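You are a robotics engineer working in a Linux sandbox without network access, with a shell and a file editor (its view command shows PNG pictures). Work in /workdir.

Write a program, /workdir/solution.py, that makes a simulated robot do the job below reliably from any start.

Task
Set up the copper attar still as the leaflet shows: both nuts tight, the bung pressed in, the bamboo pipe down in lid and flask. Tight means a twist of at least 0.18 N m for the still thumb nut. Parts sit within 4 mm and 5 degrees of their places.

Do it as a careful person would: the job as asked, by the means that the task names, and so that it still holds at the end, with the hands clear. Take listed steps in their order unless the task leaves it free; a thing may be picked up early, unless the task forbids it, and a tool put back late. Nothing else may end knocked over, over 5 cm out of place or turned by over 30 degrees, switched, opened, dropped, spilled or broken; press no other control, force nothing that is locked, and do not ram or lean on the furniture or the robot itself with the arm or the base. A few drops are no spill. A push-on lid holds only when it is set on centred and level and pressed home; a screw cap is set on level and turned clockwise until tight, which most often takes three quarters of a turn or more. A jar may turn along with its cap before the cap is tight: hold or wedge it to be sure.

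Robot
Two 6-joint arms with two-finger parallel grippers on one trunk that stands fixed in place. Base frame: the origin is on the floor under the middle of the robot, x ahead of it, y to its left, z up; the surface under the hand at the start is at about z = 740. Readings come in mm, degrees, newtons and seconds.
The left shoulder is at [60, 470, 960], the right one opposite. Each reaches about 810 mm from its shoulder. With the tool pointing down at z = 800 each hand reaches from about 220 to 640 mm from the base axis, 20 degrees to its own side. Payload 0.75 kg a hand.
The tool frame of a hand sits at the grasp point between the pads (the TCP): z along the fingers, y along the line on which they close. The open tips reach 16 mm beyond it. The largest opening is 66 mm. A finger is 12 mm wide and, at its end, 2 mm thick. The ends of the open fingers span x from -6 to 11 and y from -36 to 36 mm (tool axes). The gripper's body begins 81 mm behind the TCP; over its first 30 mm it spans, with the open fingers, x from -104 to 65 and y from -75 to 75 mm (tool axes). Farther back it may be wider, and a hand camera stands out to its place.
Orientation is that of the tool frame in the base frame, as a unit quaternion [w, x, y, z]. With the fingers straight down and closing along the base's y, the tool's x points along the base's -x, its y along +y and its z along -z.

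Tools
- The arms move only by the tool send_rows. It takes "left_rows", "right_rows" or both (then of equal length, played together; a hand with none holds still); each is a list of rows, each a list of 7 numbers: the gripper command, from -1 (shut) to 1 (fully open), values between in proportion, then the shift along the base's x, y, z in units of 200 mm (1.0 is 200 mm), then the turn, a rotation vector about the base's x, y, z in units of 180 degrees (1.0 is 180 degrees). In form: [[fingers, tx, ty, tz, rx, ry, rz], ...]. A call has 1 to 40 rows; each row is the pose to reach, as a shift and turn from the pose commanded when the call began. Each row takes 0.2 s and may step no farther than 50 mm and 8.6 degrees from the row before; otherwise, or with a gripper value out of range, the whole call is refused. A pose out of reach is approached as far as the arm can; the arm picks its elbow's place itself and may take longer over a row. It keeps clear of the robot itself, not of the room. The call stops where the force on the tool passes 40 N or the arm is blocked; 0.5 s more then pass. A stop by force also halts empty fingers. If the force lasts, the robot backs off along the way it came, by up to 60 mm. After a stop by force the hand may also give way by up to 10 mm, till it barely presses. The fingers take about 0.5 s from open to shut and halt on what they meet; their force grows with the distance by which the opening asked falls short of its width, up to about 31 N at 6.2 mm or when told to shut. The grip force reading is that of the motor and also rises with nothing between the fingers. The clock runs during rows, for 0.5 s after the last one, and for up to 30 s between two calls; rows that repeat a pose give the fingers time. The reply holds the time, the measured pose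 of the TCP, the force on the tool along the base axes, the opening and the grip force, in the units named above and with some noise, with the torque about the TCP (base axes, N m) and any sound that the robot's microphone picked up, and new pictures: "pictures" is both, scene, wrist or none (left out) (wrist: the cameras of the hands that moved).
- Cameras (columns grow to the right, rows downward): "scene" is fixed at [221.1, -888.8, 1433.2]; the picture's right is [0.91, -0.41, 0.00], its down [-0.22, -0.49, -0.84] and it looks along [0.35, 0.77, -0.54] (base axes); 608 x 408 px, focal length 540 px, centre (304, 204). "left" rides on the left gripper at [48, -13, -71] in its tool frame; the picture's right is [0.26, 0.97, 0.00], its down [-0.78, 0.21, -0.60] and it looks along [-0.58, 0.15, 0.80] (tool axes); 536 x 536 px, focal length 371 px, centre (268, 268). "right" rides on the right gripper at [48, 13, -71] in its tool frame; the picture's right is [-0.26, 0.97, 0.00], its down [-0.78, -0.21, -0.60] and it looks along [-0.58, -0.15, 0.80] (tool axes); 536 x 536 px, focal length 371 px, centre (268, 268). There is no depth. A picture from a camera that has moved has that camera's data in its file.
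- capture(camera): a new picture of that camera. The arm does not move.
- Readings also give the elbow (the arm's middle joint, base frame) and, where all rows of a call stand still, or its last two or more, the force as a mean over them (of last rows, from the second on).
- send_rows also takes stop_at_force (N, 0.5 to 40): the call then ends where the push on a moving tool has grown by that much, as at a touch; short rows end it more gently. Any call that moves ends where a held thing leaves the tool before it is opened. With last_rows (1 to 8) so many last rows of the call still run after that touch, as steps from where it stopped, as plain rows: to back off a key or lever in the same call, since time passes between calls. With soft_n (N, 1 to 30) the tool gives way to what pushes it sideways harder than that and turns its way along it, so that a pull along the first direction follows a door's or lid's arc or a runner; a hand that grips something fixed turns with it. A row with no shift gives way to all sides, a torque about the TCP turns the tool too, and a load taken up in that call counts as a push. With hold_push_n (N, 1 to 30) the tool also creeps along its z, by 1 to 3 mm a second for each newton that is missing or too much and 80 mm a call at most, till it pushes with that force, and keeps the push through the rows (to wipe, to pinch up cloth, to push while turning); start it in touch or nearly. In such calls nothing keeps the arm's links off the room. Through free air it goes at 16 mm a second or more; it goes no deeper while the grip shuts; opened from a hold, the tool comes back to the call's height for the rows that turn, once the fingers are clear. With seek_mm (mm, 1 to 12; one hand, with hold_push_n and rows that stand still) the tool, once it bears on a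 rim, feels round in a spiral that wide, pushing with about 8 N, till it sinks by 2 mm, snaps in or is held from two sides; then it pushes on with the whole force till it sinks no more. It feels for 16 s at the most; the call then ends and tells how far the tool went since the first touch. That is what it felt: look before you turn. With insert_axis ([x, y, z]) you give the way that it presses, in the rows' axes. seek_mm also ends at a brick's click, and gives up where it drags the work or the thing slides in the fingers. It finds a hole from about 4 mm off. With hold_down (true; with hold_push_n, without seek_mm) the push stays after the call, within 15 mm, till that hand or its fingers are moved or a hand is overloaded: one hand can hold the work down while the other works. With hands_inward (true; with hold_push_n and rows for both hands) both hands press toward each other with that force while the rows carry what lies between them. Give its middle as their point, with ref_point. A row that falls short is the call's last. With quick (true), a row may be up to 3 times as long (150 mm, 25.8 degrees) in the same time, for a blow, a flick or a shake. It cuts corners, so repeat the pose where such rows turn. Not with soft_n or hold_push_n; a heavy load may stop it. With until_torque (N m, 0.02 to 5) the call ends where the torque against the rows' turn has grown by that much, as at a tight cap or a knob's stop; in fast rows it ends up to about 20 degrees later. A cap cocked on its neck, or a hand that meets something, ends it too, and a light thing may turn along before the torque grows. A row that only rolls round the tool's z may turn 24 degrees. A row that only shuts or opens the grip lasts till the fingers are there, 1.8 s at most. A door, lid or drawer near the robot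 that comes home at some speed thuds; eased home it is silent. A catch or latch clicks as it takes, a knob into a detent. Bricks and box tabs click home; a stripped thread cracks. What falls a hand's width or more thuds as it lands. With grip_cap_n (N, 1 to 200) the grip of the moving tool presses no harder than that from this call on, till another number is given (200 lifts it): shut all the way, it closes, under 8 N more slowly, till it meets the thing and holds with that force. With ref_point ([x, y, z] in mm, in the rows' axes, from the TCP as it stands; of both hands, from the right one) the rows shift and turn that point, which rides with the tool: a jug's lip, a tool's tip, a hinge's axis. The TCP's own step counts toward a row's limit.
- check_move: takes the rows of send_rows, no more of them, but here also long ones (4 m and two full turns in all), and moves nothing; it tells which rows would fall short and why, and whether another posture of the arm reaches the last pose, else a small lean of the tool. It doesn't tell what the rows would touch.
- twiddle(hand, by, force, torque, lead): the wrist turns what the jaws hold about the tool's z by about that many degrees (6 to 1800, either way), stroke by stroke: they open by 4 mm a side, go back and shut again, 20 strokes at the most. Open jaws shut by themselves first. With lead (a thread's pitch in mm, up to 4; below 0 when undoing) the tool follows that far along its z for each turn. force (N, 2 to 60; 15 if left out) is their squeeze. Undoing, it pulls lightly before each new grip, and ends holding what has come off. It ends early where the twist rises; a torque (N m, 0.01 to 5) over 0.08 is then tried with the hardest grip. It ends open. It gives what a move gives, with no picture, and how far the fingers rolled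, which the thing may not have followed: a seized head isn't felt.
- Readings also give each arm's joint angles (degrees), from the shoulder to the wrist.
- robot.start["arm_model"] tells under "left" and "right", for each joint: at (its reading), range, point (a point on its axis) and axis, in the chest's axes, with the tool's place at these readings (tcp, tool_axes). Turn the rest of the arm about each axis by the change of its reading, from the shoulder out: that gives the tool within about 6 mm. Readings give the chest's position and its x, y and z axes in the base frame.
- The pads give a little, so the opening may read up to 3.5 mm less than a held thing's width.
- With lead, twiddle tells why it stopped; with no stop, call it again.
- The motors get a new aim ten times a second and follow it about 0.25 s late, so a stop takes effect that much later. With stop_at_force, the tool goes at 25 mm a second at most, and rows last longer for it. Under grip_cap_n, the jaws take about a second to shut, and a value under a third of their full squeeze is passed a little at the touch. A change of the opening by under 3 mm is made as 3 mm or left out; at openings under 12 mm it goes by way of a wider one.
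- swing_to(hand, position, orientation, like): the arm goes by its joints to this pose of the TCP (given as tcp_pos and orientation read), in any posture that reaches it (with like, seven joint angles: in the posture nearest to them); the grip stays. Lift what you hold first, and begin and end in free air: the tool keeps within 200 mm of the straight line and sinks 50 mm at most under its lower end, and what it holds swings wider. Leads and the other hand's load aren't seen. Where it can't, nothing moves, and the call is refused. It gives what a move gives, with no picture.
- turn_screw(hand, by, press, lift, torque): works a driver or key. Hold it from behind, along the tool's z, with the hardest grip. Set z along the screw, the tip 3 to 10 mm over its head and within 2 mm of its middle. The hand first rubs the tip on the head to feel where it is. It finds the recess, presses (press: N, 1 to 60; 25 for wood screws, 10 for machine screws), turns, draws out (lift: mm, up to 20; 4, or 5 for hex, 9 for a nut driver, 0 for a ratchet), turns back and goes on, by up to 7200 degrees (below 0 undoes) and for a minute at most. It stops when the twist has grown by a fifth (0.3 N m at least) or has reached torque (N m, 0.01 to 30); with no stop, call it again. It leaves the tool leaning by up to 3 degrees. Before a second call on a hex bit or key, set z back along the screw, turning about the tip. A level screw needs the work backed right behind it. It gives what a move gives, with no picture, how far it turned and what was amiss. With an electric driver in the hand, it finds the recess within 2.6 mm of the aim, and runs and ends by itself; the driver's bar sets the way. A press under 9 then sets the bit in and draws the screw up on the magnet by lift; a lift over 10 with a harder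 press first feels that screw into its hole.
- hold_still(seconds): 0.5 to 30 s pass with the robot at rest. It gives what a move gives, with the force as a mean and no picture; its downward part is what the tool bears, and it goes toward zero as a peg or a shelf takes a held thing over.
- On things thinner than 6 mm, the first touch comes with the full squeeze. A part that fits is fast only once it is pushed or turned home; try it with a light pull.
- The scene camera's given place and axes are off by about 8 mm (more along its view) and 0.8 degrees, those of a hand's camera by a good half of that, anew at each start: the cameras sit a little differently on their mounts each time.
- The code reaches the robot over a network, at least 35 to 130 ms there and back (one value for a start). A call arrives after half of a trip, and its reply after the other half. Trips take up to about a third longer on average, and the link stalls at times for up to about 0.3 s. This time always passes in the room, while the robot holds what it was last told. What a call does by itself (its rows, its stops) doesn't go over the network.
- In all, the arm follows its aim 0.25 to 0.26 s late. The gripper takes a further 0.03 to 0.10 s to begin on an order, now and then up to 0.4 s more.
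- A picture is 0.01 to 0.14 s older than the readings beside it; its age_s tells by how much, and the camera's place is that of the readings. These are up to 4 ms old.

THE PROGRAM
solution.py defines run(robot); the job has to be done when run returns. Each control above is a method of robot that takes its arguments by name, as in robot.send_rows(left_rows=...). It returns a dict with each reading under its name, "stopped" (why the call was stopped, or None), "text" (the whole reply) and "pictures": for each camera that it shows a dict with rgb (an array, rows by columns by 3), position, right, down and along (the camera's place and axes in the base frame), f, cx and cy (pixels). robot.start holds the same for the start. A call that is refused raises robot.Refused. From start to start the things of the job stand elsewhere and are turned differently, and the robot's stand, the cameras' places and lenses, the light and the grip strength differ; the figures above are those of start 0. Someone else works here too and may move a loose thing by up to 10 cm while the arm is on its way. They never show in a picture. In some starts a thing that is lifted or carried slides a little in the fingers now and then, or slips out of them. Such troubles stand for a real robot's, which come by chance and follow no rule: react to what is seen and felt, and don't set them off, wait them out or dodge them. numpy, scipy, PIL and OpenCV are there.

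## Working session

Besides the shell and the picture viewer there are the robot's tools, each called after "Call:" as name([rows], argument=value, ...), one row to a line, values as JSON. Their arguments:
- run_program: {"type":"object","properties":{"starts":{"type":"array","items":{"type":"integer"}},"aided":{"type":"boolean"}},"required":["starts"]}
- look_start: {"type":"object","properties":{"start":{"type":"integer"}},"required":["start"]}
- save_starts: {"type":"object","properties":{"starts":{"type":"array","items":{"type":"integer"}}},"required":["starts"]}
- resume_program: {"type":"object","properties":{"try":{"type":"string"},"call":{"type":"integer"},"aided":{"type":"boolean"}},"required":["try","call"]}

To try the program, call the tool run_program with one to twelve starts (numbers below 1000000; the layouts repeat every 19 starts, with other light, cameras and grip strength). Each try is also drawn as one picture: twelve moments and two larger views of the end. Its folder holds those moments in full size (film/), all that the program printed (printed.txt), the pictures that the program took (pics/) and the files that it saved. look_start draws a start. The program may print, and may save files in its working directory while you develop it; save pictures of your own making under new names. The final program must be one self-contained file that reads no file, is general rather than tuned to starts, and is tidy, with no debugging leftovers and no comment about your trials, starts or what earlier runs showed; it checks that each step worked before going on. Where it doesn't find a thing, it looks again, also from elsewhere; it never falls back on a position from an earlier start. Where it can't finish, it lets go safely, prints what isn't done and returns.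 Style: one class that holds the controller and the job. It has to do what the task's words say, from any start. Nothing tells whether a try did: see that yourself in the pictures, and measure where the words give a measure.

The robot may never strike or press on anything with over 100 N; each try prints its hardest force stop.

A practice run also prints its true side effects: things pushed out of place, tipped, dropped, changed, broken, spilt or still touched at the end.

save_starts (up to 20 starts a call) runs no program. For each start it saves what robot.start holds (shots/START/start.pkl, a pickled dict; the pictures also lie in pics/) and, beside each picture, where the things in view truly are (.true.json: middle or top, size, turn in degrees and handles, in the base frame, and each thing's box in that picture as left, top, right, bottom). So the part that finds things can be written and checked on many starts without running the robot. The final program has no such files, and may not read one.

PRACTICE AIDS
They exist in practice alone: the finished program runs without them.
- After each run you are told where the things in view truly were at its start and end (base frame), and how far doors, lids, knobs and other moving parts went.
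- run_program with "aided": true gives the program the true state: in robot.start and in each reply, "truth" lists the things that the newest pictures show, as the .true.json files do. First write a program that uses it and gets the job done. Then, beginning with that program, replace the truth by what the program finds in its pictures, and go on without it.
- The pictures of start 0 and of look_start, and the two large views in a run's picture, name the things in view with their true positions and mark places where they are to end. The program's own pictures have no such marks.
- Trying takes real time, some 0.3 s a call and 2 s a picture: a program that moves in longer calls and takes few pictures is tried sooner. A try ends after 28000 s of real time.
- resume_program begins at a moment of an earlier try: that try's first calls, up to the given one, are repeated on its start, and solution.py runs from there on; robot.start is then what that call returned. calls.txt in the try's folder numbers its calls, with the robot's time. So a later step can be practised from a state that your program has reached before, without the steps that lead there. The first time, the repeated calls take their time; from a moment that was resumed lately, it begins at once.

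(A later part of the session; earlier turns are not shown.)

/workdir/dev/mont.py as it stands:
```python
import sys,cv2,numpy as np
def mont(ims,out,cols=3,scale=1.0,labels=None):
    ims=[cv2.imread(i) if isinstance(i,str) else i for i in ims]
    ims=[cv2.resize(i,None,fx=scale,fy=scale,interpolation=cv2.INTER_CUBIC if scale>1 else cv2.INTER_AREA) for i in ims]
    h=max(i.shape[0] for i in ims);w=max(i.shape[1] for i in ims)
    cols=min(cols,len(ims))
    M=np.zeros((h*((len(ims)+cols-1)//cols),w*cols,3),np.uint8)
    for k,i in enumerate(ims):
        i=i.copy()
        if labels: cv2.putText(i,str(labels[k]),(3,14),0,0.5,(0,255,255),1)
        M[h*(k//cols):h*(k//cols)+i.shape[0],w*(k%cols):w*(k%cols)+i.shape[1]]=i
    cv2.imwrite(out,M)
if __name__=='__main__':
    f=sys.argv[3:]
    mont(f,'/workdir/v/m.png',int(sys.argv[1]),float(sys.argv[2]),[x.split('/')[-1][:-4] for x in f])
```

```bash
cd /workdir; cat src/i_class_job.py
```

```text
    # ------------------------------------------------------------ the job

    def get_ready(self, name, again):
        """Finds the parts, and sees to it that the pot won't cut off the way to a nut."""
        self.take_stock()
        for nut in NUTS:
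            behind = (self.things[nut].pose - self.seat_pose("pot"))[:2, 3] if nut in self.things else (0, 0)
            if behind[X] > 0 and length(behind) < 180:
                self.persist(self.fetch, nut)

    def fetch(self, name, again):
        self.locate(name)
        self.move_aside(name, self.plan(name, aside=True))

    def move_aside(self, name, plan):
        """Lifts a part till it hangs free, sees how it does, and sets it down on the plan's spot."""
        arm = plan.arm
        self.pick(name, plan)
        self.travel(arm, self.tool(arm, self.raised(arm, arm.aim, TABLE + 2 * shape_of(name).radius)))
        self.measure(arm, at_seat=False)
        self.set_down(arm, plan.spot)
        if 5 < lean(plan.spot) < 50:
            self.things[name].pose = shift(*apply(plan.spot, shape_of(name).middle)[:2], TABLE)
        if lean(plan.spot) > 5:
            self.locate(name)

    def uncover(self, name):
        """Takes away any loose nut that lies on a part or leans against it."""
        def covers(nut):
            over, under = (apply(self.things[of].pose, shape_of(of).points[::2]) for of in (nut, name))
            return (cdist(over, under[under[:, Z] < over[:, Z].max() - 4]) < 3).any()

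        for nut in NUTS:
            if nut in self.things and nut not in (name, *self.built) and covers(nut):
                self.locate(nut)
                if covers(nut):
                    self.move_aside(nut, self.plan(nut, aside=True))

    def install(self, name, again):
        """Takes a part from wherever it is to its seat, by way of the other hand if need be."""
        if again or name not in self.things or name in NUTS:
            self.locate(name)
        if again and name == "pipe" and self.misfit(name)[0] > 100:
            self.centre("pot", again)
            self.line_up("flask", again)
        if not (self.near_seat(name) and self.inspect(name, SEATS[name].proud)):
            if again < ATTEMPTS / 2:
                self.uncover(name)
            plan = self.plan(name)
            for _ in range(4):
                if plan.spot is not None:
                    self.move_aside(name, plan)
                    plan = self.plan(name)
            self.pick(name, plan)
            self.put_in(name, plan)
            self.let_go(plan.arm, plan.hold.opening)
            if not self.inspect(name, SEATS[name].proud):
                raise RuntimeError(f"the {name} hasn't stayed in its seat")
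        self.built.append(name)

    def clamp(self, name, again):
        """Runs the handier nut almost down, so that the lid stays level, and then tightens both."""
        if again:
            self.centre("pot", 12 / again)
        near, far = sorted(NUTS, key=lambda nut: self.things[nut].pose[X, 3])
        for nut, turns in ((near, EASY_TURNS), (far, MOST_TURNS), (near, MOST_TURNS)):
            while self.threads[nut].turns < turns and not self.is_tight(nut):
                self.screw(nut, turns)
        self.see_pot()
        for nut in NUTS:
            if not (self.is_tight(nut) and self.sits(nut, 1, 6)):
                self.threads[nut].turns, self.threads[nut].excess = FEWEST_TURNS, 0.0
                raise RuntimeError(f"the {nut} isn't down and tight on the {name}")

    def centre(self, name, again):
        """Sets the closed pot straight by its spout, if turning the nuts has shifted it.

        The spout is to stand a little to the side away from the tub, for the pipe's sake. The load
        bends the arm, so each further try allows for what the last one was off by.
        """
        aim = SPOUT_X
        for count in range(6):
            leeway = again + 0.3 * count
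            pot, spout = self.see_pot() - np.array([FIRE_X, 0])
            DEBUG and print("  pot", np.round(pot, 1), np.round(spout, 1))
            central = max(length(pot), length(spout)) < 3.2 + leeway / 3
            if central and spout[X] < SPOUT_X + 0.5 + leeway and self.sits(name, 1, 9):
                return
            if count:
                aim = np.clip(aim - np.clip(0.6 * (spout[X] - SPOUT_X), -1, 1), -3, 2)
            pose = self.things[name].pose
            seated = facing_like(self.seat_pose(name) @ shift(aim, 0, 1), pose)
            self.nudge("lid", seated @ inverse(pose), 4, apply(inverse(SEATS["lid"].at), LUGS))
            self.things[name].pose = seated
        raise RuntimeError(f"the {name} doesn't sit straight in the stove")

    def press_home(self, name, again):
        """Presses on the bung's head with the fingertips till it snaps in."""
        if again:
            self.locate(name)
        plan = self.plan(name, change=SAME)
        arm = plan.arm
        self.approach(name, plan)
        arm.opening = 24
        on_top = self.things[name].pose @ shift(z=10.5) @ plan.grasp
        self.lower(arm, on_top, 4, FINGERTIPS, 1)
        self.lower(arm, on_top, -6, FINGERTIPS)
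        snapped = self.press(arm, PRESS_FORCE)
        self.rise(arm, 50)
        self.set_fingers(arm, 66)
        if not (self.inspect(name, -1) and (snapped or again)):
            raise RuntimeError(f"the {name} may not be right in")

    def line_up(self, name, again):
        """Shifts tub and flask within their play, till the bung is as far from the spout as the pipe needs."""
        for leeway in 0.15 * np.arange(6) + again:
            spout, tub, flask = self.see_receiver()
            DEBUG and print("  span", np.round(spout, 1), np.round(tub, 1), np.round(flask, 1))
            way = np.array([np.clip(spout[X] + SPAN, TUB_X - 2, TUB_X + 2.6), 0]) - flask
            if not self.sits(name, 0, 6):
                change = self.seat_pose(name) @ inverse(self.things[name].pose)
                self.nudge(name, about(self.seat_pose(name)[:3, 3], turn(Z, -heading(change))) @ change, 4)
            elif abs(way[X]) < 1 + leeway and length(flask - (TUB_X, 0)) < 3.6:
                return
            elif (flask + way - tub)[X] > 2.2 or abs(tub[Y]) > 1.8:
                self.nudge("tub", self.along_stove((TUB_X + 1.8, 0) - tub), 0)
            else:
                self.nudge(name, self.along_stove(way + 0.7 * unit(way)), 3)
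        raise RuntimeError(f"the {name} doesn't line up with the spout")

    def is_laden(self, arm):
        """Whether the fingers still have hold of their part, if only by a thinner place."""
        return arm.held and self.reading(arm, "finger_gap") > min(arm.plan.hold.width - 6, 6)

    def put_away(self, arm):
        """Sets the held part down on the handiest free spot, going by how it was seen or else meant to be held."""
        spots = sorted(self.free_spots(arm.held, self.free_room(arm.held)),
                       key=lambda spot: abs(length((spot[:3, 3] - shoulder(arm.side))[:2]) - 400))
        for in_hand, spot in itertools.product((arm.in_hand, inverse(arm.plan.grasp)), spots + [arm.plan.source]):
            if self.is_laden(arm):
                arm.in_hand = in_hand
                arm.plan.hold = Record(width=self.reading(arm, "finger_gap") + 1.5, opening=arm.plan.hold.opening)
                with contextlib.suppress(RuntimeError):
                    self.set_down(arm, spot)

    def free_hands(self):
        """Leaves what is held in its seat or on the table, and draws the hands back."""
        for arm in self.arms:
            name = arm.held
            if self.is_laden(arm) and name not in self.built and not self.near_seat(name):
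                self.failed_tilts[name].append(lean(arm.plan.grasp @ DOWN))
                self.put_away(arm)
            if arm.held or not arm.parked and arm.opening < 66:
                self.let_go(arm)

    def persist(self, step, name):
        """Does a step, and begins it afresh where it goes wrong; tells whether it got done."""
        for again in range(ATTEMPTS):
            try:
                step(name, again)
                return True
            except (*TROUBLES, self.robot.Refused) as trouble:
                print(f"Setback: {trouble}.")
                with contextlib.suppress(*TROUBLES, self.robot.Refused):
                    self.free_hands()
        return False

    def run(self):
        after = {NUTS[-1]: [(self.clamp, "lid"), (self.centre, "pot")],
                 "bung": [(self.press_home, "bung"), (self.line_up, "flask")]}
        steps = [(self.get_ready, "parts")]
        for name in SEATS:
            steps += [(self.install, name), *after.get(name, ())]
        while steps and self.persist(*steps[0]):
            del steps[0]
        for arm in self.arms * 2:
            with contextlib.suppress(*TROUBLES, self.robot.Refused):
                self.park(arm)
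        undone = ", ".join(f"{step.__name__.replace('_', ' ')} {name}" for step, name in steps)
        print(f"Not done: {undone}." if steps else "The still is set up.")
```

```bash
cd /workdir; python3 dev/mont.py 3 0.8 runs/064_start211/pics/{1152_left,1153_right,1158_right}.png runs/064_start215/pics/{1168_left,1169_right,1173_right}.png
```

```text
(no output)
```

View /workdir/v/m.png

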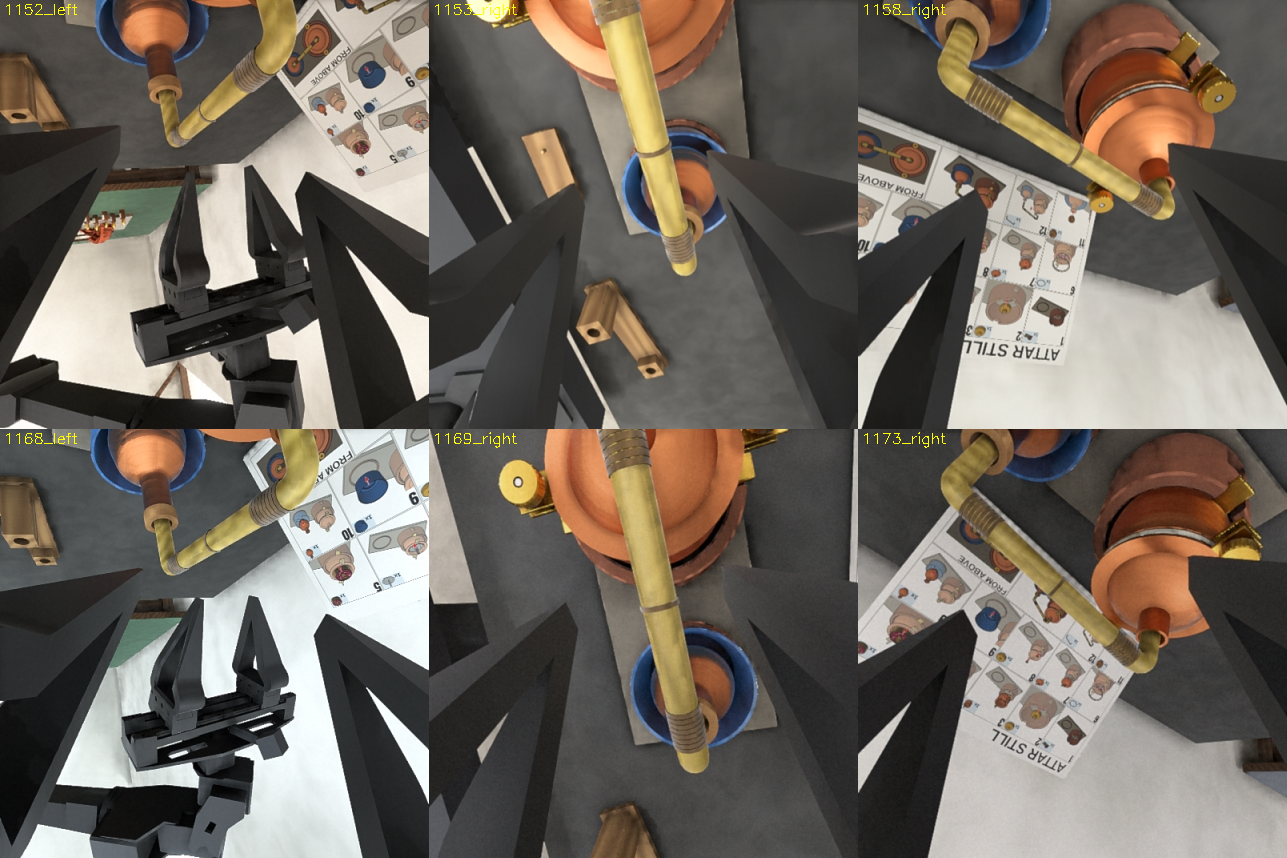

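Call:
run_program(starts=[216,217,218,219,220,221,222,223,224])

```text
start 216: the program ran to its end; ended at 2417 s after 1360 calls; force stops 0; side effects: none; picture: runs/065_start216/film.png
truly, at the start (base frame, mm): clay stove middle [505.0, -35.0, 787.0], turned -88.0 degrees; spirit burner middle [293.0, 401.0, 757.0], turned 110.0 degrees; still pot middle [489.0, 241.0, 800.0], turned -89.0 degrees; steam sieve middle [610.0, 377.0, 785.0], turned -88.0 degrees; petal basket middle [433.0, 414.0, 770.0], turned -20.0 degrees; sealing ring middle [323.0, 23.0, 744.0], turned -90.0 degrees; still lid middle [314.0, 207.0, 766.0], turned -8.0 degrees; cooling tub middle [494.0, -318.0, 772.0], turned -174.0 degrees; receiver flask middle [545.0, -472.0, 802.0], turned -27.0 degrees; bamboo pipe middle [383.0, -391.0, 811.0], turned -89.0 degrees; still thumb nut middle [305.0, -352.0, 748.0], turned -78.0 degrees; still thumb nut middle [377.0, 12.0, 756.0], turned 45.0 degrees; cork bung middle [372.0, -162.0, 752.0], turned 14.0 degrees; nut holder middle [310.0, -115.0, 750.0], turned -90.0 degrees; pipe holder middle [383.0, -391.0, 782.0], turned -89.0 degrees
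truly, at the end (base frame, mm): clay stove middle [505.0, -35.0, 787.0], turned -88.0 degrees; still pot middle [503.0, 50.0, 855.0], turned -87.0 degrees; sealing ring middle [504.0, 51.0, 893.0], turned -98.0 degrees; still lid middle [504.0, 50.0, 923.0], turned 93.0 degrees; cooling tub middle [509.0, -127.0, 787.0], turned 149.0 degrees; receiver flask middle [510.0, -127.0, 822.0], turned -15.0 degrees; bamboo pipe middle [507.0, -39.0, 929.0], turned -88.0 degrees; still thumb nut middle [430.0, 46.0, 908.0], turned 25.0 degrees; still thumb nut middle [576.0, 55.0, 908.0], turned -24.0 degrees; cork bung middle [510.0, -126.0, 884.0], turned -78.0 degrees; pipe holder middle [382.0, -391.0, 782.0], turned -89.0 degrees
Setback: the burner sits too awkwardly in the fingers.
The still is set up.

start 217: the program ran to its end; ended at 2366 s after 1246 calls; force stops 0; side effects: none; picture: runs/065_start217/film.png
truly, at the start (base frame, mm): clay stove middle [515.0, -50.0, 787.0], turned -90.0 degrees; spirit burner middle [376.0, 428.0, 757.0], turned 14.0 degrees; still pot middle [579.0, 210.0, 800.0], turned -86.0 degrees; steam sieve middle [467.0, 360.0, 785.0], turned 179.0 degrees; petal basket middle [665.0, 368.0, 770.0], turned -1.0 degrees; sealing ring middle [339.0, 27.0, 744.0], turned -92.0 degrees; still lid middle [341.0, 240.0, 766.0], turned 0.0 degrees; cooling tub middle [607.0, -325.0, 772.0], turned -16.0 degrees; receiver flask middle [560.0, -490.0, 802.0], turned 179.0 degrees; bamboo pipe middle [394.0, -392.0, 811.0], turned -92.0 degrees; still thumb nut middle [637.0, -68.0, 748.0], turned 47.0 degrees; still thumb nut middle [382.0, 56.0, 756.0], turned -96.0 degrees; cork bung middle [324.0, -346.0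, 752.0], turned -20.0 degrees; nut holder middle [360.0, -115.0, 750.0], turned -90.0 degrees; pipe holder middle [394.0, -392.0, 782.0], turned -92.0 degrees
truly, at the end (base frame, mm): clay stove middle [515.0, -50.0, 787.0], turned -90.0 degrees; still pot middle [515.0, 35.0, 855.0], turned -92.0 degrees; still lid middle [517.0, 36.0, 923.0], turned 87.0 degrees; cooling tub middle [515.0, -142.0, 787.0], turned 10.0 degrees; receiver flask middle [515.0, -142.0, 822.0], turned -152.0 degrees; bamboo pipe middle [516.0, -53.0, 929.0], turned -91.0 degrees; still thumb nut middle [588.0, 32.0, 908.0], turned -20.0 degrees; still thumb nut middle [442.0, 38.0, 908.0], turned 142.0 degrees; cork bung middle [515.0, -141.0, 884.0], turned 10.0 degrees; pipe holder middle [393.0, -392.0, 782.0], turned -92.0 degrees
The still is set up.

start 218: the program ran to its end; ended at 3116 s after 1777 calls; force stops 0; side effects: none; picture: runs/065_start218/film.png
truly, at the start (base frame, mm): clay stove middle [465.0, 0.0, 787.0], turned -90.0 degrees; spirit burner middle [261.0, 470.0, 757.0], turned -128.0 degrees; still pot middle [619.0, 329.0, 800.0], turned 174.0 degrees; steam sieve middle [641.0, 494.0, 785.0], turned 115.0 degrees; petal basket middle [402.0, 539.0, 770.0], turned -21.0 degrees; sealing ring middle [305.0, 73.0, 744.0], turned -92.0 degrees; still lid middle [379.0, 322.0, 766.0], turned 6.0 degrees; cooling tub middle [479.0, -286.0, 772.0], turned 92.0 degrees; receiver flask middle [546.0, -423.0, 802.0], turned 79.0 degrees; bamboo pipe middle [360.0, -321.0, 811.0], turned -87.0 degrees; still thumb nut middle [304.0, -167.0, 748.0], turned 169.0 degrees; still thumb nut middle [599.0, -81.0, 748.0], turned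 -123.0 degrees; cork bung middle [259.0, -346.0, 752.0], turned 74.0 degrees; nut holder middle [310.0, -65.0, 750.0], turned -90.0 degrees; pipe holder middle [360.0, -321.0, 782.0], turned -87.0 degrees
truly, at the end (base frame, mm): clay stove middle [465.0, -1.0, 787.0], turned -90.0 degrees; still pot middle [465.0, 86.0, 855.0], turned 91.0 degrees; still lid middle [466.0, 85.0, 923.0], turned 91.0 degrees; cooling tub middle [466.0, -92.0, 787.0], turned -59.0 degrees; receiver flask middle [466.0, -90.0, 822.0], turned 135.0 degrees; bamboo pipe middle [466.0, -3.0, 927.0], turned -90.0 degrees; still thumb nut middle [392.0, 85.0, 908.0], turned -75.0 degrees; still thumb nut middle [538.0, 87.0, 908.0], turned -113.0 degrees; cork bung middle [466.0, -89.0, 884.0], turned -42.0 degrees; pipe holder middle [358.0, -321.0, 782.0], turned -87.0 degrees
Setback: the left arm stopped: out of reach.
Setback: the flask doesn't line up with the spout.
Setback: the right arm stopped: out of reach.
Setback: the pipe hasn't stayed in its seat.
Setback: the pipe hasn't stayed in its seat.
Setback: the pipe hasn't stayed in its seat.
Setback: the pipe hasn't stayed in its seat.
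The still is set up.

start 219: the program ran to its end; ended at 2293 s after 1299 calls; force stops 0; side effects: none; picture: runs/065_start219/film.png
truly, at the start (base frame, mm): clay stove middle [541.0, -49.0, 787.0], turned -91.0 degrees; spirit burner middle [594.0, 366.0, 757.0], turned 119.0 degrees; still pot middle [560.0, 211.0, 800.0], turned -93.0 degrees; steam sieve middle [719.0, 361.0, 785.0], turned -67.0 degrees; petal basket middle [473.0, 422.0, 770.0], turned 105.0 degrees; sealing ring middle [357.0, -17.0, 744.0], turned -81.0 degrees; still lid middle [364.0, 243.0, 766.0], turned -5.0 degrees; cooling tub middle [642.0, -403.0, 772.0], turned -65.0 degrees; receiver flask middle [576.0, -588.0, 802.0], turned -89.0 degrees; bamboo pipe middle [363.0, -364.0, 811.0], turned -77.0 degrees; still thumb nut middle [357.0, -30.0, 748.0], turned -143.0 degrees; still thumb nut middle [375.0, -159.0, 760.0], turned -138.0 degrees; cork bung middle [465.0, -270.0, 752.0], turned -5.0 degrees; nut holder middle [381.0, -165.0, 750.0], turned -119.0 degrees; pipe holder middle [363.0, -364.0, 782.0], turned -77.0 degrees
truly, at the end (base frame, mm): clay stove middle [541.0, -49.0, 787.0], turned -91.0 degrees; still lid middle [542.0, 37.0, 923.0], turned -89.0 degrees; cooling tub middle [539.0, -141.0, 787.0], turned -42.0 degrees; receiver flask middle [539.0, -140.0, 822.0], turned -35.0 degrees; bamboo pipe middle [540.0, -51.0, 929.0], turned -91.0 degrees; still thumb nut middle [615.0, 37.0, 908.0], turned 178.0 degrees; cork bung middle [539.0, -139.0, 884.0], turned -31.0 degrees; pipe holder middle [362.0, -364.0, 782.0], turned -77.0 degrees
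Setback: the basket isn't where it was.
Setback: the tub isn't where it was.
Setback: the right hand can't come straight down.
The still is set up.

start 220: the program ran to its end; ended at 208 s after 93 calls; force stops 0; side effects: none; picture: runs/065_start220/film.png
truly, at the start (base frame, mm): clay stove middle [430.0, -57.0, 787.0], turned -93.0 degrees; spirit burner middle [268.0, 477.0, 757.0], turned -149.0 degrees; still pot middle [482.0, 221.0, 800.0], turned -91.0 degrees; steam sieve middle [503.0, 438.0, 785.0], turned -147.0 degrees; petal basket middle [326.0, 376.0, 770.0], turned -4.0 degrees; sealing ring middle [253.0, 56.0, 744.0], turned 179.0 degrees; still lid middle [275.0, 218.0, 766.0], turned 0.0 degrees; cooling tub middle [551.0, -333.0, 772.0], turned -33.0 degrees; receiver flask middle [513.0, -523.0, 802.0], turned 85.0 degrees; bamboo pipe middle [391.0, -384.0, 811.0], turned -107.0 degrees; still thumb nut middle [214.0, -341.0, 748.0], turned 0.0 degrees; still thumb nut middle [213.0, -33.0, 748.0], turned -100.0 degrees; cork bung middle [251.0, -238.0, 752.0], turned -94.0 degrees; nut holder middle [260.0, -115.0, 750.0], turned -90.0 degrees; pipe holder middle [391.0, -384.0, 782.0], turned -107.0 degrees
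truly, at the end (base frame, mm): clay stove middle [430.0, -57.0, 787.0], turned -93.0 degrees; spirit burner middle [211.0, 402.0, 757.0], turned -156.0 degrees; still pot middle [482.0, 221.0, 800.0], turned -91.0 degrees; steam sieve middle [503.0, 438.0, 785.0], turned -147.0 degrees; petal basket middle [326.0, 376.0, 770.0], turned -4.0 degrees; sealing ring middle [253.0, 56.0, 744.0], turned 179.0 degrees; still lid middle [275.0, 218.0, 766.0], turned 0.0 degrees; cooling tub middle [551.0, -333.0, 772.0], turned -33.0 degrees; receiver flask middle [513.0, -523.0, 802.0], turned 85.0 degrees; bamboo pipe middle [391.0, -384.0, 811.0], turned -107.0 degrees; still thumb nut middle [214.0, -341.0, 748.0], turned 0.0 degrees; still thumb nut middle [213.0, -33.0, 748.0], turned -100.0 degrees; cork bung middle [251.0, -238.0, 752.0], turned -94.0 degrees; pipe holder middle [391.0, -384.0, 782.0], turned -107.0 degrees
Setback: the burner isn't where it was.
Setback: the left arm stopped: out of reach.
Setback: the left arm stopped: out of reach.
Setback: the left arm stopped: out of reach.
Setback: the left arm stopped: out of reach.
Setback: the left arm stopped: out of reach.
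Setback: the left arm stopped: out of reach.
Setback: the left arm stopped: out of reach.
Not done: install burner, install pot, install sieve, install basket, install ring, install lid, install nut 1, install nut 2, clamp lid, centre pot, install tub, install flask, install bung, press home bung, line up flask, install pipe.

start 221: the program ran to its end; ended at 2252 s after 1207 calls; force stops 0; side effects: none; picture: runs/065_start221/film.png
truly, at the start (base frame, mm): clay stove middle [474.0, -121.0, 787.0], turned -87.0 degrees; spirit burner middle [301.0, 352.0, 757.0], turned 28.0 degrees; still pot middle [540.0, 196.0, 800.0], turned -84.0 degrees; steam sieve middle [536.0, 386.0, 785.0], turned 116.0 degrees; petal basket middle [410.0, 353.0, 770.0], turned 0.0 degrees; sealing ring middle [303.0, -28.0, 744.0], turned -87.0 degrees; still lid middle [314.0, 174.0, 766.0], turned 13.0 degrees; cooling tub middle [657.0, -324.0, 772.0], turned 177.0 degrees; receiver flask middle [643.0, -532.0, 802.0], turned 130.0 degrees; bamboo pipe middle [379.0, -458.0, 811.0], turned -82.0 degrees; still thumb nut middle [247.0, -185.0, 748.0], turned -6.0 degrees; still thumb nut middle [315.0, -294.0, 748.0], turned 92.0 degrees; cork bung middle [284.0, -480.0, 752.0], turned -166.0 degrees; nut holder middle [310.0, -165.0, 750.0], turned -90.0 degrees; pipe holder middle [379.0, -458.0, 782.0], turned -82.0 degrees
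truly, at the end (base frame, mm): clay stove middle [474.0, -121.0, 787.0], turned -87.0 degrees; still pot middle [469.0, -35.0, 855.0], turned -87.0 degrees; sealing ring middle [469.0, -35.0, 893.0], turned -109.0 degrees; still lid middle [470.0, -34.0, 923.0], turned -87.0 degrees; cooling tub middle [480.0, -212.0, 787.0], turned -117.0 degrees; receiver flask middle [482.0, -212.0, 822.0], turned 150.0 degrees; bamboo pipe middle [476.0, -123.0, 930.0], turned -86.0 degrees; still thumb nut middle [542.0, -31.0, 908.0], turned 172.0 degrees; still thumb nut middle [396.0, -39.0, 908.0], turned -137.0 degrees; cork bung middle [482.0, -212.0, 884.0], turned 83.0 degrees; pipe holder middle [379.0, -458.0, 782.0], turned -82.0 degrees
The still is set up.

start 222: the program ran to its end; ended at 2486 s after 1301 calls; force stops 0; side effects: none; picture: runs/065_start222/film.png
truly, at the start (base frame, mm): clay stove middle [465.0, 0.0, 787.0], turned -90.0 degrees; spirit burner middle [433.0, 389.0, 757.0], turned 47.0 degrees; still pot middle [557.0, 293.0, 800.0], turned 180.0 degrees; steam sieve middle [732.0, 441.0, 785.0], turned 18.0 degrees; petal basket middle [321.0, 478.0, 770.0], turned -24.0 degrees; sealing ring middle [300.0, 91.0, 744.0], turned -95.0 degrees; still lid middle [312.0, 280.0, 766.0], turned -6.0 degrees; cooling tub middle [584.0, -281.0, 772.0], turned -103.0 degrees; receiver flask middle [527.0, -453.0, 802.0], turned -57.0 degrees; bamboo pipe middle [381.0, -360.0, 811.0], turned -66.0 degrees; still thumb nut middle [585.0, 72.0, 748.0], turned -3.0 degrees; still thumb nut middle [272.0, -277.0, 748.0], turned 5.0 degrees; cork bung middle [301.0, -202.0, 752.0], turned -21.0 degrees; nut holder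 middle [310.0, -65.0, 750.0], turned -90.0 degrees; pipe holder middle [381.0, -360.0, 782.0], turned -66.0 degrees; leaflet middle [777.0, 101.0, 873.0], turned -83.0 degrees
truly, at the end (base frame, mm): clay stove middle [465.0, -1.0, 787.0], turned -90.0 degrees; still pot middle [464.0, 87.0, 855.0], turned 90.0 degrees; still lid middle [465.0, 86.0, 923.0], turned 90.0 degrees; cooling tub middle [465.0, -91.0, 787.0], turned -78.0 degrees; receiver flask middle [464.0, -92.0, 822.0], turned -17.0 degrees; bamboo pipe middle [464.0, -3.0, 931.0], turned -90.0 degrees; still thumb nut middle [537.0, 87.0, 908.0], turned -155.0 degrees; cork bung middle [464.0, -92.0, 884.0], turned -177.0 degrees; pipe holder middle [380.0, -361.0, 782.0], turned -67.0 degrees
Setback: the nut 1 isn't in the fingers.
Setback: the nut 1 isn't in the fingers as it was taken.
The still is set up.

start 223: the program ran to its end; ended at 2327 s after 1346 calls; force stops 0; side effects: none; picture: runs/065_start223/film.png
truly, at the start (base frame, mm): clay stove middle [519.0, -2.0, 787.0], turned -84.0 degrees; spirit burner middle [437.0, 390.0, 757.0], turned -165.0 degrees; still pot middle [512.0, 269.0, 800.0], turned -92.0 degrees; steam sieve middle [693.0, 389.0, 785.0], turned 67.0 degrees; petal basket middle [486.0, 493.0, 770.0], turned -123.0 degrees; sealing ring middle [324.0, 79.0, 744.0], turned -75.0 degrees; still lid middle [322.0, 261.0, 766.0], turned -2.0 degrees; cooling tub middle [562.0, -273.0, 772.0], turned -73.0 degrees; receiver flask middle [582.0, -446.0, 802.0], turned -112.0 degrees; bamboo pipe middle [332.0, -376.0, 811.0], turned -69.0 degrees; still thumb nut middle [286.0, -225.0, 748.0], turned -180.0 degrees; still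 thumb nut middle [326.0, 108.0, 748.0], turned -141.0 degrees; cork bung middle [309.0, -160.0, 752.0], turned -42.0 degrees; nut holder middle [310.0, -65.0, 750.0], turned -90.0 degrees; pipe holder middle [332.0, -376.0, 782.0], turned -69.0 degrees
truly, at the end (base frame, mm): clay stove middle [519.0, -2.0, 787.0], turned -84.0 degrees; still pot middle [508.0, 84.0, 855.0], turned -83.0 degrees; sealing ring middle [509.0, 84.0, 893.0], turned -119.0 degrees; still lid middle [509.0, 83.0, 923.0], turned 97.0 degrees; cooling tub middle [530.0, -92.0, 787.0], turned -130.0 degrees; receiver flask middle [531.0, -93.0, 822.0], turned -135.0 degrees; bamboo pipe middle [520.0, -5.0, 930.0], turned -83.0 degrees; still thumb nut middle [435.0, 75.0, 908.0], turned -62.0 degrees; still thumb nut middle [580.0, 92.0, 908.0], turned 134.0 degrees; cork bung middle [531.0, -93.0, 884.0], turned 28.0 degrees; pipe holder middle [331.0, -376.0, 782.0], turned -69.0 degrees
Setback: the left arm stopped: stopped in row 7 (left hand): the held thing left the tool; the commanded pose is now the measured one.
The still is set up.

start 224: the program ran to its end; ended at 3418 s after 1952 calls; force stops 0; side effects: none; picture: runs/065_start224/film.png
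truly, at the start (base frame, mm): clay stove middle [526.0, 7.0, 787.0], turned 95.0 degrees; spirit burner middle [457.0, 406.0, 757.0], turned -103.0 degrees; still pot middle [538.0, 269.0, 800.0], turned -91.0 degrees; steam sieve middle [649.0, 452.0, 785.0], turned -5.0 degrees; petal basket middle [472.0, 541.0, 770.0], turned 1.0 degrees; sealing ring middle [306.0, 81.0, 744.0], turned -96.0 degrees; still lid middle [300.0, 302.0, 766.0], turned -1.0 degrees; cooling tub middle [555.0, -292.0, 772.0], turned -93.0 degrees; receiver flask middle [490.0, -470.0, 802.0], turned 160.0 degrees; bamboo pipe middle [384.0, -332.0, 811.0], turned -95.0 degrees; still thumb nut middle [263.0, -131.0, 748.0], turned 170.0 degrees; still thumb nut middle [242.0, 107.0, 751.0], turned 105.0 degrees; cork bung middle [386.0, -124.0, 752.0], turned -108.0 degrees; nut holder middle [310.0, -65.0, 750.0], turned -90.0 degrees; pipe holder middle [384.0, -332.0, 782.0], turned -95.0 degrees
truly, at the end (base frame, mm): clay stove middle [526.0, 7.0, 787.0], turned 95.0 degrees; still pot middle [535.0, -79.0, 855.0], turned 96.0 degrees; still lid middle [536.0, -77.0, 923.0], turned 96.0 degrees; cooling tub middle [518.0, 97.0, 787.0], turned -119.0 degrees; receiver flask middle [518.0, 94.0, 822.0], turned -68.0 degrees; bamboo pipe middle [528.0, 9.0, 922.0], turned 96.0 degrees; still thumb nut middle [463.0, -86.0, 908.0], turned 55.0 degrees; still thumb nut middle [608.0, -71.0, 908.0], turned -166.0 degrees; cork bung middle [518.0, 93.0, 884.0], turned -81.0 degrees; pipe holder middle [384.0, -332.0, 782.0], turned -95.0 degrees
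Setback: the tub isn't where it was.
Setback: the pipe hasn't stayed in its seat.
Setback: the pipe hasn't stayed in its seat.
Setback: the pipe hasn't stayed in its seat.
Setback: the pipe hasn't stayed in its seat.
Setback: the pipe hasn't stayed in its seat.
Setback: the pipe hasn't stayed in its seat.
Setback: the pipe hasn't stayed in its seat.
Setback: the pipe hasn't stayed in its seat.
Not done: install pipe.
```

```bash
cd /workdir; cat src/e_job_data.py; cat src/f_class_move.py
```

```text
# ---------------------------------------------------------------- the job

# Arm poses, as reach_pose takes them.
PARKED = (-10, 270, 1090, 0, 0)
FACING_WALL = ((0, 540, 1080, 52, 0), (12, 520, 1130, 58, 0), (-12, 520, 1130, 58, 0))
SURVEY = ((0, 520, 1120, 20, -150), (30, 480, 960, 25, -150), (10, 460, 1120, 20, -130),
          (-15, 240, 1080, -15, -60), (10, 260, 1060, -15, 20), (60, 220, 1120, -10, 10),
          (50, 400, 960, 0, -20), (70, 420, 1080, -15, 70), (50, 560, 1040, 40, 120),
          (10, 600, 1100, 35, 150))
LANDMARKS = ("stove", "lid", "pot", "tub", "flask", "basket", "ring")
NUTS = ("nut 1", "nut 2")
KNOB = 11.3 * UP
STANDS_AT = {"pipe": (12,), "nut 1": (0, 10), "nut 2": (0, 10)}

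# The share of an outline that has to agree with the pictures.
SEEN, SURE = 0.45, 0.7

# How freely a fit may shift and turn a thing, along and about x, y and z.
SLIDING = np.array([60, 60, 0, 0, 0, 30.0])
PERCHED = np.array([0, 0, 5, 0, 0, 0.0])
TUMBLING = np.array([20, 20, 10, 40, 40, 40.0])
IN_FINGERS = np.array([2, 0.7, 2, 3, 6, 5.0])
IN_SEAT = np.array([4, 4, 4, 4, 4, 4.0])
ON_STUD = np.array([3, 3, 2, 1, 1, 0.0])
ROCKED = np.array([2, 4, 2, 1, 12, 2.0])
NUDGED = np.array([4, 4, 1, 0.5, 0.5, 2])


def grip(tips, width, on=SAME, spare=7.0, cost=0.0, rake=0.0, least_tilt=0, inside=0.0):
    """A place to hold a part: the height of the fingertips in a frame on it, and its width between them.

    With rake, the hand stays that far to one side, and the farther finger draws the part in.
    With inside, the fingers have to come in that far along the part's axis, through its mouth.
    """
    opening = width + 2 * (spare + abs(rake))
    return Record(at=on @ shift(0, rake, tips), width=width, opening=opening, cost=cost, rake=rake,
                  least_tilt=least_tilt, inside=inside)


PIPE_BAR = shift(z=91.8) @ turn(Y, 10.5)
GRIPS = dict(
    burner=[grip(8, 43.5, spare=5), grip(21.5, 17, spare=5, cost=2)],
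    pot=[grip(82, 15, shift(y=54 * s), inside=45) for s in BOTH],
    sieve=[grip(68, 9.6), grip(73, 9.6, cost=3)],
    basket=[grip(45, 19), grip(49, 19, spare=5, cost=3)],
    ring=[grip(1.5, 10.8, shift(y=55.6 * s), spare=5) for s in BOTH],
    lid=[grip(35, 26)],
    nut=[grip(7.5, 25.5, spare=5),
         *(grip(tips, 25.5, turn(X, -skew * s), spare=4, cost=12 + skew, rake=16 * s)
           for s in BOTH for tips, skew in ((10, 2), (11.2, 8), (12.5, 9)))],
    tub=[grip(tips, 3.2, shift(0, 55.7 * s, 44) @ turn(X, -7.5 * s), cost=tips / 2, inside=27 - tips)
         for s in BOTH for tips in (0, 9)],
    flask=[grip(98, 29.5, spare=9)],
    bung=[grip(13.5, 34, spare=6)],
    pipe=[*(grip(-9, 16, PIPE_BAR @ shift(x) @ turn(X, roll) @ turn(Z, flip), 15, x / 10 + abs(roll) / 8)
            for x in (0, 40) for roll in (-40, -20, 0, 20, 40) for flip in (0, 180)),
          # for when it lies flat: on the bar from its side, and aslant on the long leg
          *(grip(-4, 16, PIPE_BAR @ turn(X, 90 * s) @ turn(Z, flip), cost=20) for s in BOTH for flip in (0, 180)),
          *(grip(36, 16, shift(LEG_X) @ turn(Z, 90 * s), spare=6, cost=60, least_tilt=45) for s in BOTH)])
GRIP_TILTS = np.arange(-70, 71, 5)
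GRIP_YAWS = np.arange(0, 360, 10)
RIGHTING_COST = 30


def seat(base, at, gate, play, top=None, keys=((0, 0, 0),), short=0.0, proud=0.0, sunk=0.0):
    """Where a part belongs on another.

    Gate and top are heights over that place: at the gate the part's key points thread in, with
    so much play, and below the top it can't come in sideways. It is let go short of the place
    where the fingers can't follow it down; it may stand proud till it is screwed or pressed home,
    or be sunk by its own weight.
    """
    return Record(base=base, at=at, gate=gate, play=play, top=top or gate, keys=np.array(keys, float),
                  short=short, proud=proud, sunk=sunk)


LUGS = np.array([(0, 70 * s, 30) for s in BOTH])
# The leaflet's steps, in their order.
SEATS = {
    "burner": seat("stove", shift(FIRE_X, 0, 15), 4.5, 2, top=80, short=1.5),
    "pot": seat("stove", shift(FIRE_X - 1.2, 0, 55), 12, 2.5, top=35, keys=LUGS),
    "sieve": seat("pot", shift(z=4), 78, 3, top=110),
    "basket": seat("sieve", shift(z=20.3), 70, 3, top=90),
    "ring": seat("pot", shift(z=93.2), 6.5, 1.4, top=20, short=4.2),
    "lid": seat("pot", shift(z=101.2), 20, 1, keys=[(0, STUD_Y * s, 0) for s in BOTH]),
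    "nut 1": seat("pot", shift(0, STUD_Y, 104.2), 17, 1, short=6.5, proud=9),
    "nut 2": seat("pot", shift(0, -STUD_Y, 104.2), 17, 1, short=6.5, proud=9),
    "tub": seat("stove", shift(TUB_X + 1.2, 0, 14), 7, 2),
    "flask": seat("tub", shift(1.2, 0, 4), 6.5, 2, top=60),
    "bung": seat("flask", shift(z=113.2), 12, 1, proud=6),
    "pipe": seat("bung", shift(0.7, 0, 2) @ turn(Y, -0.7), 22, 1.6, keys=[(LEG_X, 0, 0), (-LEG_X, 0, 56)], sunk=4.5)}
# The bung has no stop for the pipe, which stays level only if spout and bung are this far apart.
SPAN, SPOUT_X = 2 * LEG_X + 4, -1.0
# Parts that shift as one once they are in place.
STACKS = (("pot", "sieve", "basket", "ring", *NUTS), ("flask", "bung"))
HOVER, CRUISING = 20, TABLE + 155
ATTEMPTS = 8
TROUBLES = (RuntimeError, ValueError, LookupError)  # a check that fails, or a fit with nothing to go on
PRESS_FORCE = 32
FINGERTIPS = np.array([(3, 15 * s, 14) for s in BOTH])
HANGING = turn(Y, -0.8) @ DOWN @ shift(-3, 0, -13)  # the tool, with its wrist plumb over its pads
TIGHT = 0.18
EASY_TURNS, FEWEST_TURNS, AMPLE_TURNS, MOST_TURNS = 5, 5.8, 6.9, 10
STROKE_STEP, NUT_OPENING, NUT_SQUEEZE = 5, 34, 18


def grips_of(name):
    return GRIPS[name.split()[0]]


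def grasps_of(name):
    """Every way to hold a part, by grip, tilt and yaw: the tool's pose on the part, and a cost."""
    alone, shape = shift(500, 0, TABLE + 300), shape_of(name)
    maps = height_maps([Record(shape=shape, pose=alone)] * (name != "pipe"))
    yaws = GRIP_YAWS[:1] if shape.period == 360 else GRIP_YAWS
    poses, costs = [], []
    for hold, tilt in itertools.product(grips_of(name), GRIP_TILTS):
        slant = np.radians(min(abs(tilt), 60))
        pad = shift(z=3 * np.cos(slant) + 5.5 * np.sin(slant))
        poses.append(turn(Z, yaws) @ hold.at @ pad @ turn(Y, -tilt) @ HANGING)
        cost = hold.cost if abs(tilt) >= hold.least_tilt else np.inf
        costs.append(cost + crowding(maps, alone @ poses[-1], body_points(0), hold.opening))
    layout = (-1, len(GRIP_TILTS), len(yaws))
    return np.reshape(poses, layout + (4, 4)), np.reshape(costs, layout)


def crowding(maps, poses, body, opening):
    """A cost for how near the hand comes to things at each pose."""
    for_body = {-4: np.inf, -2: 90, 0: 30, 2: 10, 4: 4, 6: 1.5, 10: 0.5, 16: 0}
    for_fingers = {-4: np.inf, -2: 50, 0: 8, 2: 3, 4: 1, 6: 0.4, 10: 0.1, 16: 0}
    margins = zip(clearance(maps, carried(poses, body)), clearance(maps, carried(poses, finger_points(opening)), False))
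    return np.array([for_body[a] + for_fingers[b] for a, b in margins])


def best_by_symmetry(costs, period):
    """For each grasp, the least cost among those that the part's symmetry makes the same."""
    step = max(period // 10, 1)
    return np.min([np.roll(costs, k, axis=-1) for k in range(0, len(GRIP_YAWS), step)], axis=0)


class StillBuilder:
    """Moves the arms, keeps track of the parts and puts the still together."""

    def __init__(self, robot):
        self.robot = robot
        self.reply = robot.start
        self.arms = [
            Record(name=name, side=side, body=body_points(side), error=np.zeros(18), foot=SAME, tip=SAME,
                   nominal=None, mount=None, lens=None, window=None, grey=None,
                   command=None, aim=None, slack=np.zeros(6), trim=np.zeros(6), drag=3.0, in_step=False,
                   parked=True, opening=66.0, held=None, in_hand=None, plan=None)
            for name, side in (("left", 1), ("right", -1))]
        self.things = {}
        self.outlying = np.zeros(MAP_CELLS)
        self.built = ["stove"]
        self.searches = 0
        self.failed_tilts = {name: [] for name in SEATS}
        self.threads = {name: Record(turns=0.0, torques=[], excess=0.0) for name in NUTS}

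    # ------------------------------------------------------------ moving

    def other(self, arm):
        return self.arms[arm is self.arms[0]]

    def reading(self, arm, what):
        return np.array(self.reply[f"{arm.name}_{what}"])

    def read_pose(self, arm):
        pose = shift(*self.reading(arm, "tcp_pos"))
        pose[:3, :3] = Rotation.from_quat(self.reading(arm, "orientation")[[1, 2, 3, 0]]).as_matrix()
        return pose

    def joints(self, arm):
        return joint_angles(arm.side, self.read_pose(arm))

    def tool(self, arm, joints=None):
        """Where the tool truly is at these joint readings (by default: now)."""
        joints = self.joints(arm) if joints is None else joints
        return arm.foot @ tool_pose(arm.side, joints + arm.error[:6]) @ arm.tip

    @staticmethod
    def solve(arm, poses):
        """The joint readings at which the tool truly has these poses, as far as the joints allow."""
        low, high = JOINT_LOW - 2, JOINT_HIGH + 2
        joints = joint_angles(arm.side, inverse(arm.foot) @ poses @ inverse(arm.tip), low[2] + arm.error[2])
        return np.clip(joints - arm.error[:6], low, high)

    def reaches(self, arm, pose, within):
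        return length((self.tool(arm, self.solve(arm, pose)) - pose)[:3, 3]) < within

    def swing(self, arm, joints):
        """An absolute move through free air, after which the commanded pose is known."""
        pose = tool_pose(arm.side, joints)
        orientation = Rotation.from_matrix(pose[:3, :3]).as_quat()[[3, 0, 1, 2]]
        self.reply = self.robot.swing_to(hand=arm.name, position=pose[:3, 3].tolist(),
                                         orientation=orientation.tolist())
        arm.command, arm.aim, arm.in_step = pose, self.joints(arm), True
        arm.trim = np.zeros(6)

    def lose_step(self, arm):
        """Goes on from where the arm has come to rest, after a call that has ended by itself."""
        arm.aim, arm.trim, arm.in_step = self.joints(arm), np.zeros(6), False
        arm.command, arm.slack = tool_pose(arm.side, arm.aim - servo_lag(arm.aim)[0]), np.zeros(6)

    def send(self, arm, commands, **options):
        """Plays commanded poses as rows."""
        poses = [arm.command]
        for command in commands:
            poses += self.between(poses[-1], command, 40)
        for first in range(1, len(poses), 20):
            batch = poses[first:first + 20]
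            steps = [difference(pose, arm.command) / np.repeat([200, 180], 3) for pose in batch]
            rows = [[float(np.clip(arm.opening / 33 - 1, -1, 1)), *step.tolist()] for step in steps]
            self.reply = self.robot.send_rows(**{f"{arm.name}_rows": rows}, **options)
            arm.command = batch[-1]
            if arm.held:
                self.things[arm.held].pose = self.tool(arm) @ arm.in_hand
            if self.reply["stopped"] or "out of reach" in self.reply["text"]:
                reason = self.reply["stopped"] or "out of reach"
                self.lose_step(arm)
                arm.held = None if "left the tool" in reason else arm.held
                raise RuntimeError(f"the {arm.name} arm stopped: {reason}")

    def follow(self, arm, path, rest=1, **options):
        """Goes through joint readings, a row for each, allowing for sag and friction."""
        commands = []
        for joints in path:
            arm.slack = np.clip(arm.slack + (joints - arm.aim) / 0.6, -1, 1)
            arm.aim = joints
            sag, friction = servo_lag(joints)
            commands.append(tool_pose(arm.side, joints - sag + friction * arm.slack + arm.trim))
        self.send(arm, commands + commands[-1:] * rest, **options)

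    @staticmethod
    def between(start, goal, pace):
        """Poses on the straight way to the goal, at most pace mm or a fifth as many degrees apart."""
        way = difference(goal, start)
        count = int(max(length(way[:3]), 5 * length(way[3:])) / pace) + 1
        return [partway(start, goal, (k + 1) / count) for k in range(count)]

    def glide(self, arm, goal, pace=8, **options):
        """Moves the tool along a straight line."""
        poses = np.array(self.between(self.tool(arm, arm.aim), goal, pace))
        self.follow(arm, self.solve(arm, poses), **options)

    def rise(self, arm, by, pace=6):
        self.glide(arm, shift(z=by) @ self.tool(arm, arm.aim), pace)

    def steer(self, arm, goal, keys):
        """Trims the joints towards a pose; tells whether that still takes no more than free air would.

        The large joints move in jerks, so the wrist does the fine work.
        """
        joints = self.joints(arm)
        error, screws = self.solve(arm, goal) - joints, joint_screws(arm.side, joints + arm.error[:6])
        sideways = [(screws[:, :3] + np.cross(screws[:, 3:], key))[:, :2] for key in apply(goal, keys)]
        effect = np.hstack([*sideways, 20 * screws[:, 3:]]).T
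        reaches = [length((apply(pose, -HAND * UP) - shoulder(arm.side))[:2]) for pose in (goal, self.tool(arm))]
        change = error * np.repeat([abs(error[0]) > 0.2, np.ptp(reaches) > 2.5, 0], [1, 2, 3])
        change[3:] = np.linalg.lstsq(effect[:, 3:], effect @ (error - change), rcond=None)[0]
        arm.slack = np.where(change * arm.slack < -0.05, 0.2 * np.sign(change), arm.slack)
        trim = arm.trim + np.repeat([0.7, 0.5], 3) * change
        free = (abs(trim) < MOST_TRIM).all()
        DEBUG and not free and print(" SAT", np.round(trim, 1), end="")
        arm.trim = trim if free else arm.trim / 2
        return free

    def lower(self, arm, goal, end, keys, within=np.inf, under=2.5, past=-np.inf):
        """Lowers the tool to a height over a pose, or till it is borne; tells the height that it reached.

        On the way it steers its key points to within this distance of their plumb lines. Where it
        overshoots by more than under, it comes back up, unless it is past the given height.
        """
        def offsets(joints=None):
            return apply(self.tool(arm, joints), keys) - apply(goal, keys)

        if not self.reaches(arm, shift(z=end) @ goal, 15):
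            raise RuntimeError(f"the {arm.name} hand can't come straight down")
        aimed, height, behind = offsets(arm.aim)[:, Z].mean(), offsets()[:, Z].mean(), 0.0
        for count in range(22):
            if -under < height - end < 0.8 and length(offsets()[:, :2]).max() < within + 0.05 * count:
                break
            if count and np.isfinite(within) and not self.steer(arm, shift(z=height) @ goal, keys):
                within = np.inf
            step = np.clip(min(height - end, max(0.6 * (height - end), 1.5)), -5, 3 if behind else 16 if count else 6)
            step *= not -under < step < 0.8
            aimed -= step
            self.glide(arm, shift(z=aimed) @ goal, 4)
            before, height = height, offsets()[:, Z].mean()
            behind = behind + step - (before - height) if before - height < 0.6 * step and step > 0 else 0.0
            push = self.reading(arm, "wrist_force")[Z] - arm.drag
            DEBUG and print(" %.1f/%.1f%s" % (height, length(offsets()[:, :2]).max(), "!%d" % push if push > 1.5 else ""), end="")
            if height < past or behind > 12 or push > (2.5 if behind > 3 else 10):
                break
            if step > 5 and not behind and not arm.held:
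                arm.drag += 0.3 * push
            if count > 2 and length(offsets()[:, :2].mean(axis=0)) > 15:
                raise RuntimeError(f"the {arm.name} hand is held off its way")
        DEBUG and print(" |", end="")
        return height

    def straddle(self, arm, goal, within):
        """Brings the open fingers down round a part, and makes sure that they have got there."""
        self.lower(arm, goal, 0, FINGERTIPS, within)
        if length(apply(self.tool(arm), FINGERTIPS) - apply(goal, FINGERTIPS)).max() > 6:
            raise RuntimeError(f"the {arm.name} fingers don't get round the part")

    def feel_for_hole(self, arm):
        """Lets the robot move the held part round on the rim that bears it, till it sinks in."""
        with contextlib.suppress(RuntimeError):
            self.send(arm, [arm.command] * 5, hold_push_n=3, seek_mm=5, insert_axis=[0, 0, -1])
        self.lose_step(arm)

    def press(self, arm, force):
        """Bears straight down, ever harder, and eases off again; tells whether something snapped in.

        Each joint is told to go as far ahead as its spring needs for a plumb force.
        """
        screws = joint_screws(arm.side, self.joints(arm) + arm.error[:6])
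        sinking = -(screws[:, :3] + np.cross(screws[:, 3:], apply(self.tool(arm), FINGERTIPS).mean(axis=0)))[:, Z]
        ahead = np.degrees(sinking) / JOINT_STIFFNESS
        arm.aim, arm.slack = self.joints(arm), np.clip(sinking, -1, 1)
        snapped = False
        for newtons in np.linspace(5, force, 9):
            arm.trim = newtons * ahead
            self.follow(arm, [arm.aim], rest=3)
            DEBUG and print("   press %.0f" % newtons, np.round(self.tool(arm)[:3, 3] - self.tool(arm, arm.aim)[:3, 3], 1), self.reading(arm, "mean force"), self.reading(arm, "finger_gap"))
            if snapped or length(self.reading(arm, "wrist_force")) > 35:
                break
            snapped = "snap" in self.reply.get("heard", "")
        for share in (0.7, 0.5, 0.0):
            arm.trim = share * arm.trim
            self.follow(arm, [arm.aim])
        return snapped

    def set_fingers(self, arm, opening):
        arm.opening = opening
        self.send(arm, [arm.command] * 3)

    def limbs(self, arm):
        """The arm as things, which block views and ways."""
        tool, gap = self.tool(arm), self.reading(arm, "finger_gap")
        return [Record(shape=FOREARM_SHAPE, pose=joint_frames(arm.side, self.joints(arm))[3]),
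                Record(shape=HAND_SHAPE, pose=tool),
                *(Record(shape=FINGER_SHAPE, pose=tool @ turn(Z, angle) @ shift(y=gap / 2)) for angle in (0, 180))]

    def free_room(self, *left_out, beside=None):
        """Height maps of the table, without some things and with a wide berth round an arm."""
        things = [thing for name, thing in self.things.items() if name not in left_out]
        if beside and not beside.parked:
            things += [Record(shape=limb.shape, pose=shift(x, y) @ limb.pose)
                       for limb in self.limbs(beside)[:2] for x in (-20, 20) for y in (-20, 20)]
        return height_maps(things)

    def hand_clearance(self, arm, maps, poses, joints):
        """How clear the hand, its load and the forearm stay at each pose."""
        points = [arm.body, finger_points(self.reading(arm, "finger_gap") if arm.held else 66)]
        if arm.held:
            points.append(apply(arm.in_hand, self.things[arm.held].shape.points[::4]))
        return clearance(maps, np.hstack([carried(poses, np.vstack(points)), forearm_points(poses, joints)]))

    def raised(self, arm, joints, height):
        """The posture with the tool lifted to a height, and drawn in where the arm is too short."""
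        pose = self.tool(arm, joints)
        pose[Z, 3] = max(pose[Z, 3], height)
        inward = -turn(Z, joints[0])[:3, X]
        while self.solve(arm, pose)[2] < min(JOINT_LOW[2], joints[2] - 0.1):
            pose = shift(*inward * 3) @ pose
        return self.solve(arm, pose)

    def route(self, arm, goal, height, pace):
        """Joint readings, a row apart, that lead up to a height, across and down to the goal."""
        stops = np.array([arm.aim, self.raised(arm, arm.aim, height), self.raised(arm, goal, height), goal])
        path = []
        for start, end in zip(stops, stops[1:]):
            way = difference(self.tool(arm, end), self.tool(arm, start))
            extent = max(length(way[:3]), 5 * length(way[3:]), 4 * abs(end - start).max())
            even = np.linspace(0, 1, 2 + int(1.3 * extent / pace))[1:, None]
            path += list(start + (end - start) * (even - 0.05 * np.sin(2 * np.pi * even)))

    def travel(self, arm, goal, alone=True):
        """Takes the hand to a pose by the lowest route that keeps clear of things."""
        if alone and not self.other(arm).held:
            self.park(self.other(arm))
        arm.parked = False
        if not arm.in_step:
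            self.rise(arm, 50)
            self.swing(arm, arm.aim)
        maps, routes = self.free_room(arm.held, beside=self.other(arm)), []
        joints = self.solve(arm, goal)
        hanging = self.tool(arm)[Z, 3] - self.things[arm.held].pose[Z, 3] if arm.held else 0
        lowest = CRUISING + hanging if length((goal - self.tool(arm))[:2, 3]) > 60 else TABLE
        for height in np.arange(lowest, TABLE + 420, 40):
            path = np.vstack([arm.aim, self.route(arm, joints, height, 12)])
            kept = self.hand_clearance(arm, maps, np.array([self.tool(arm, q) for q in path]), path)
            steps = np.arange(len(kept))
            wanted = np.minimum(np.minimum(kept[0] + steps, kept[-1] + steps[::-1]) - 2, MARGINS[-1])
            routes.append((np.maximum(wanted - kept, 0).sum(), height))
            if routes[-1][0] == 0:
                break
        arm.trim = np.zeros(6)
        self.follow(arm, self.route(arm, joints, min(routes)[1], 24 if arm.held else 38))

    def park(self, arm):
        if not arm.parked:
            self.travel(arm, reach_pose(arm.side, *PARKED), alone=False)
            arm.parked = True
```

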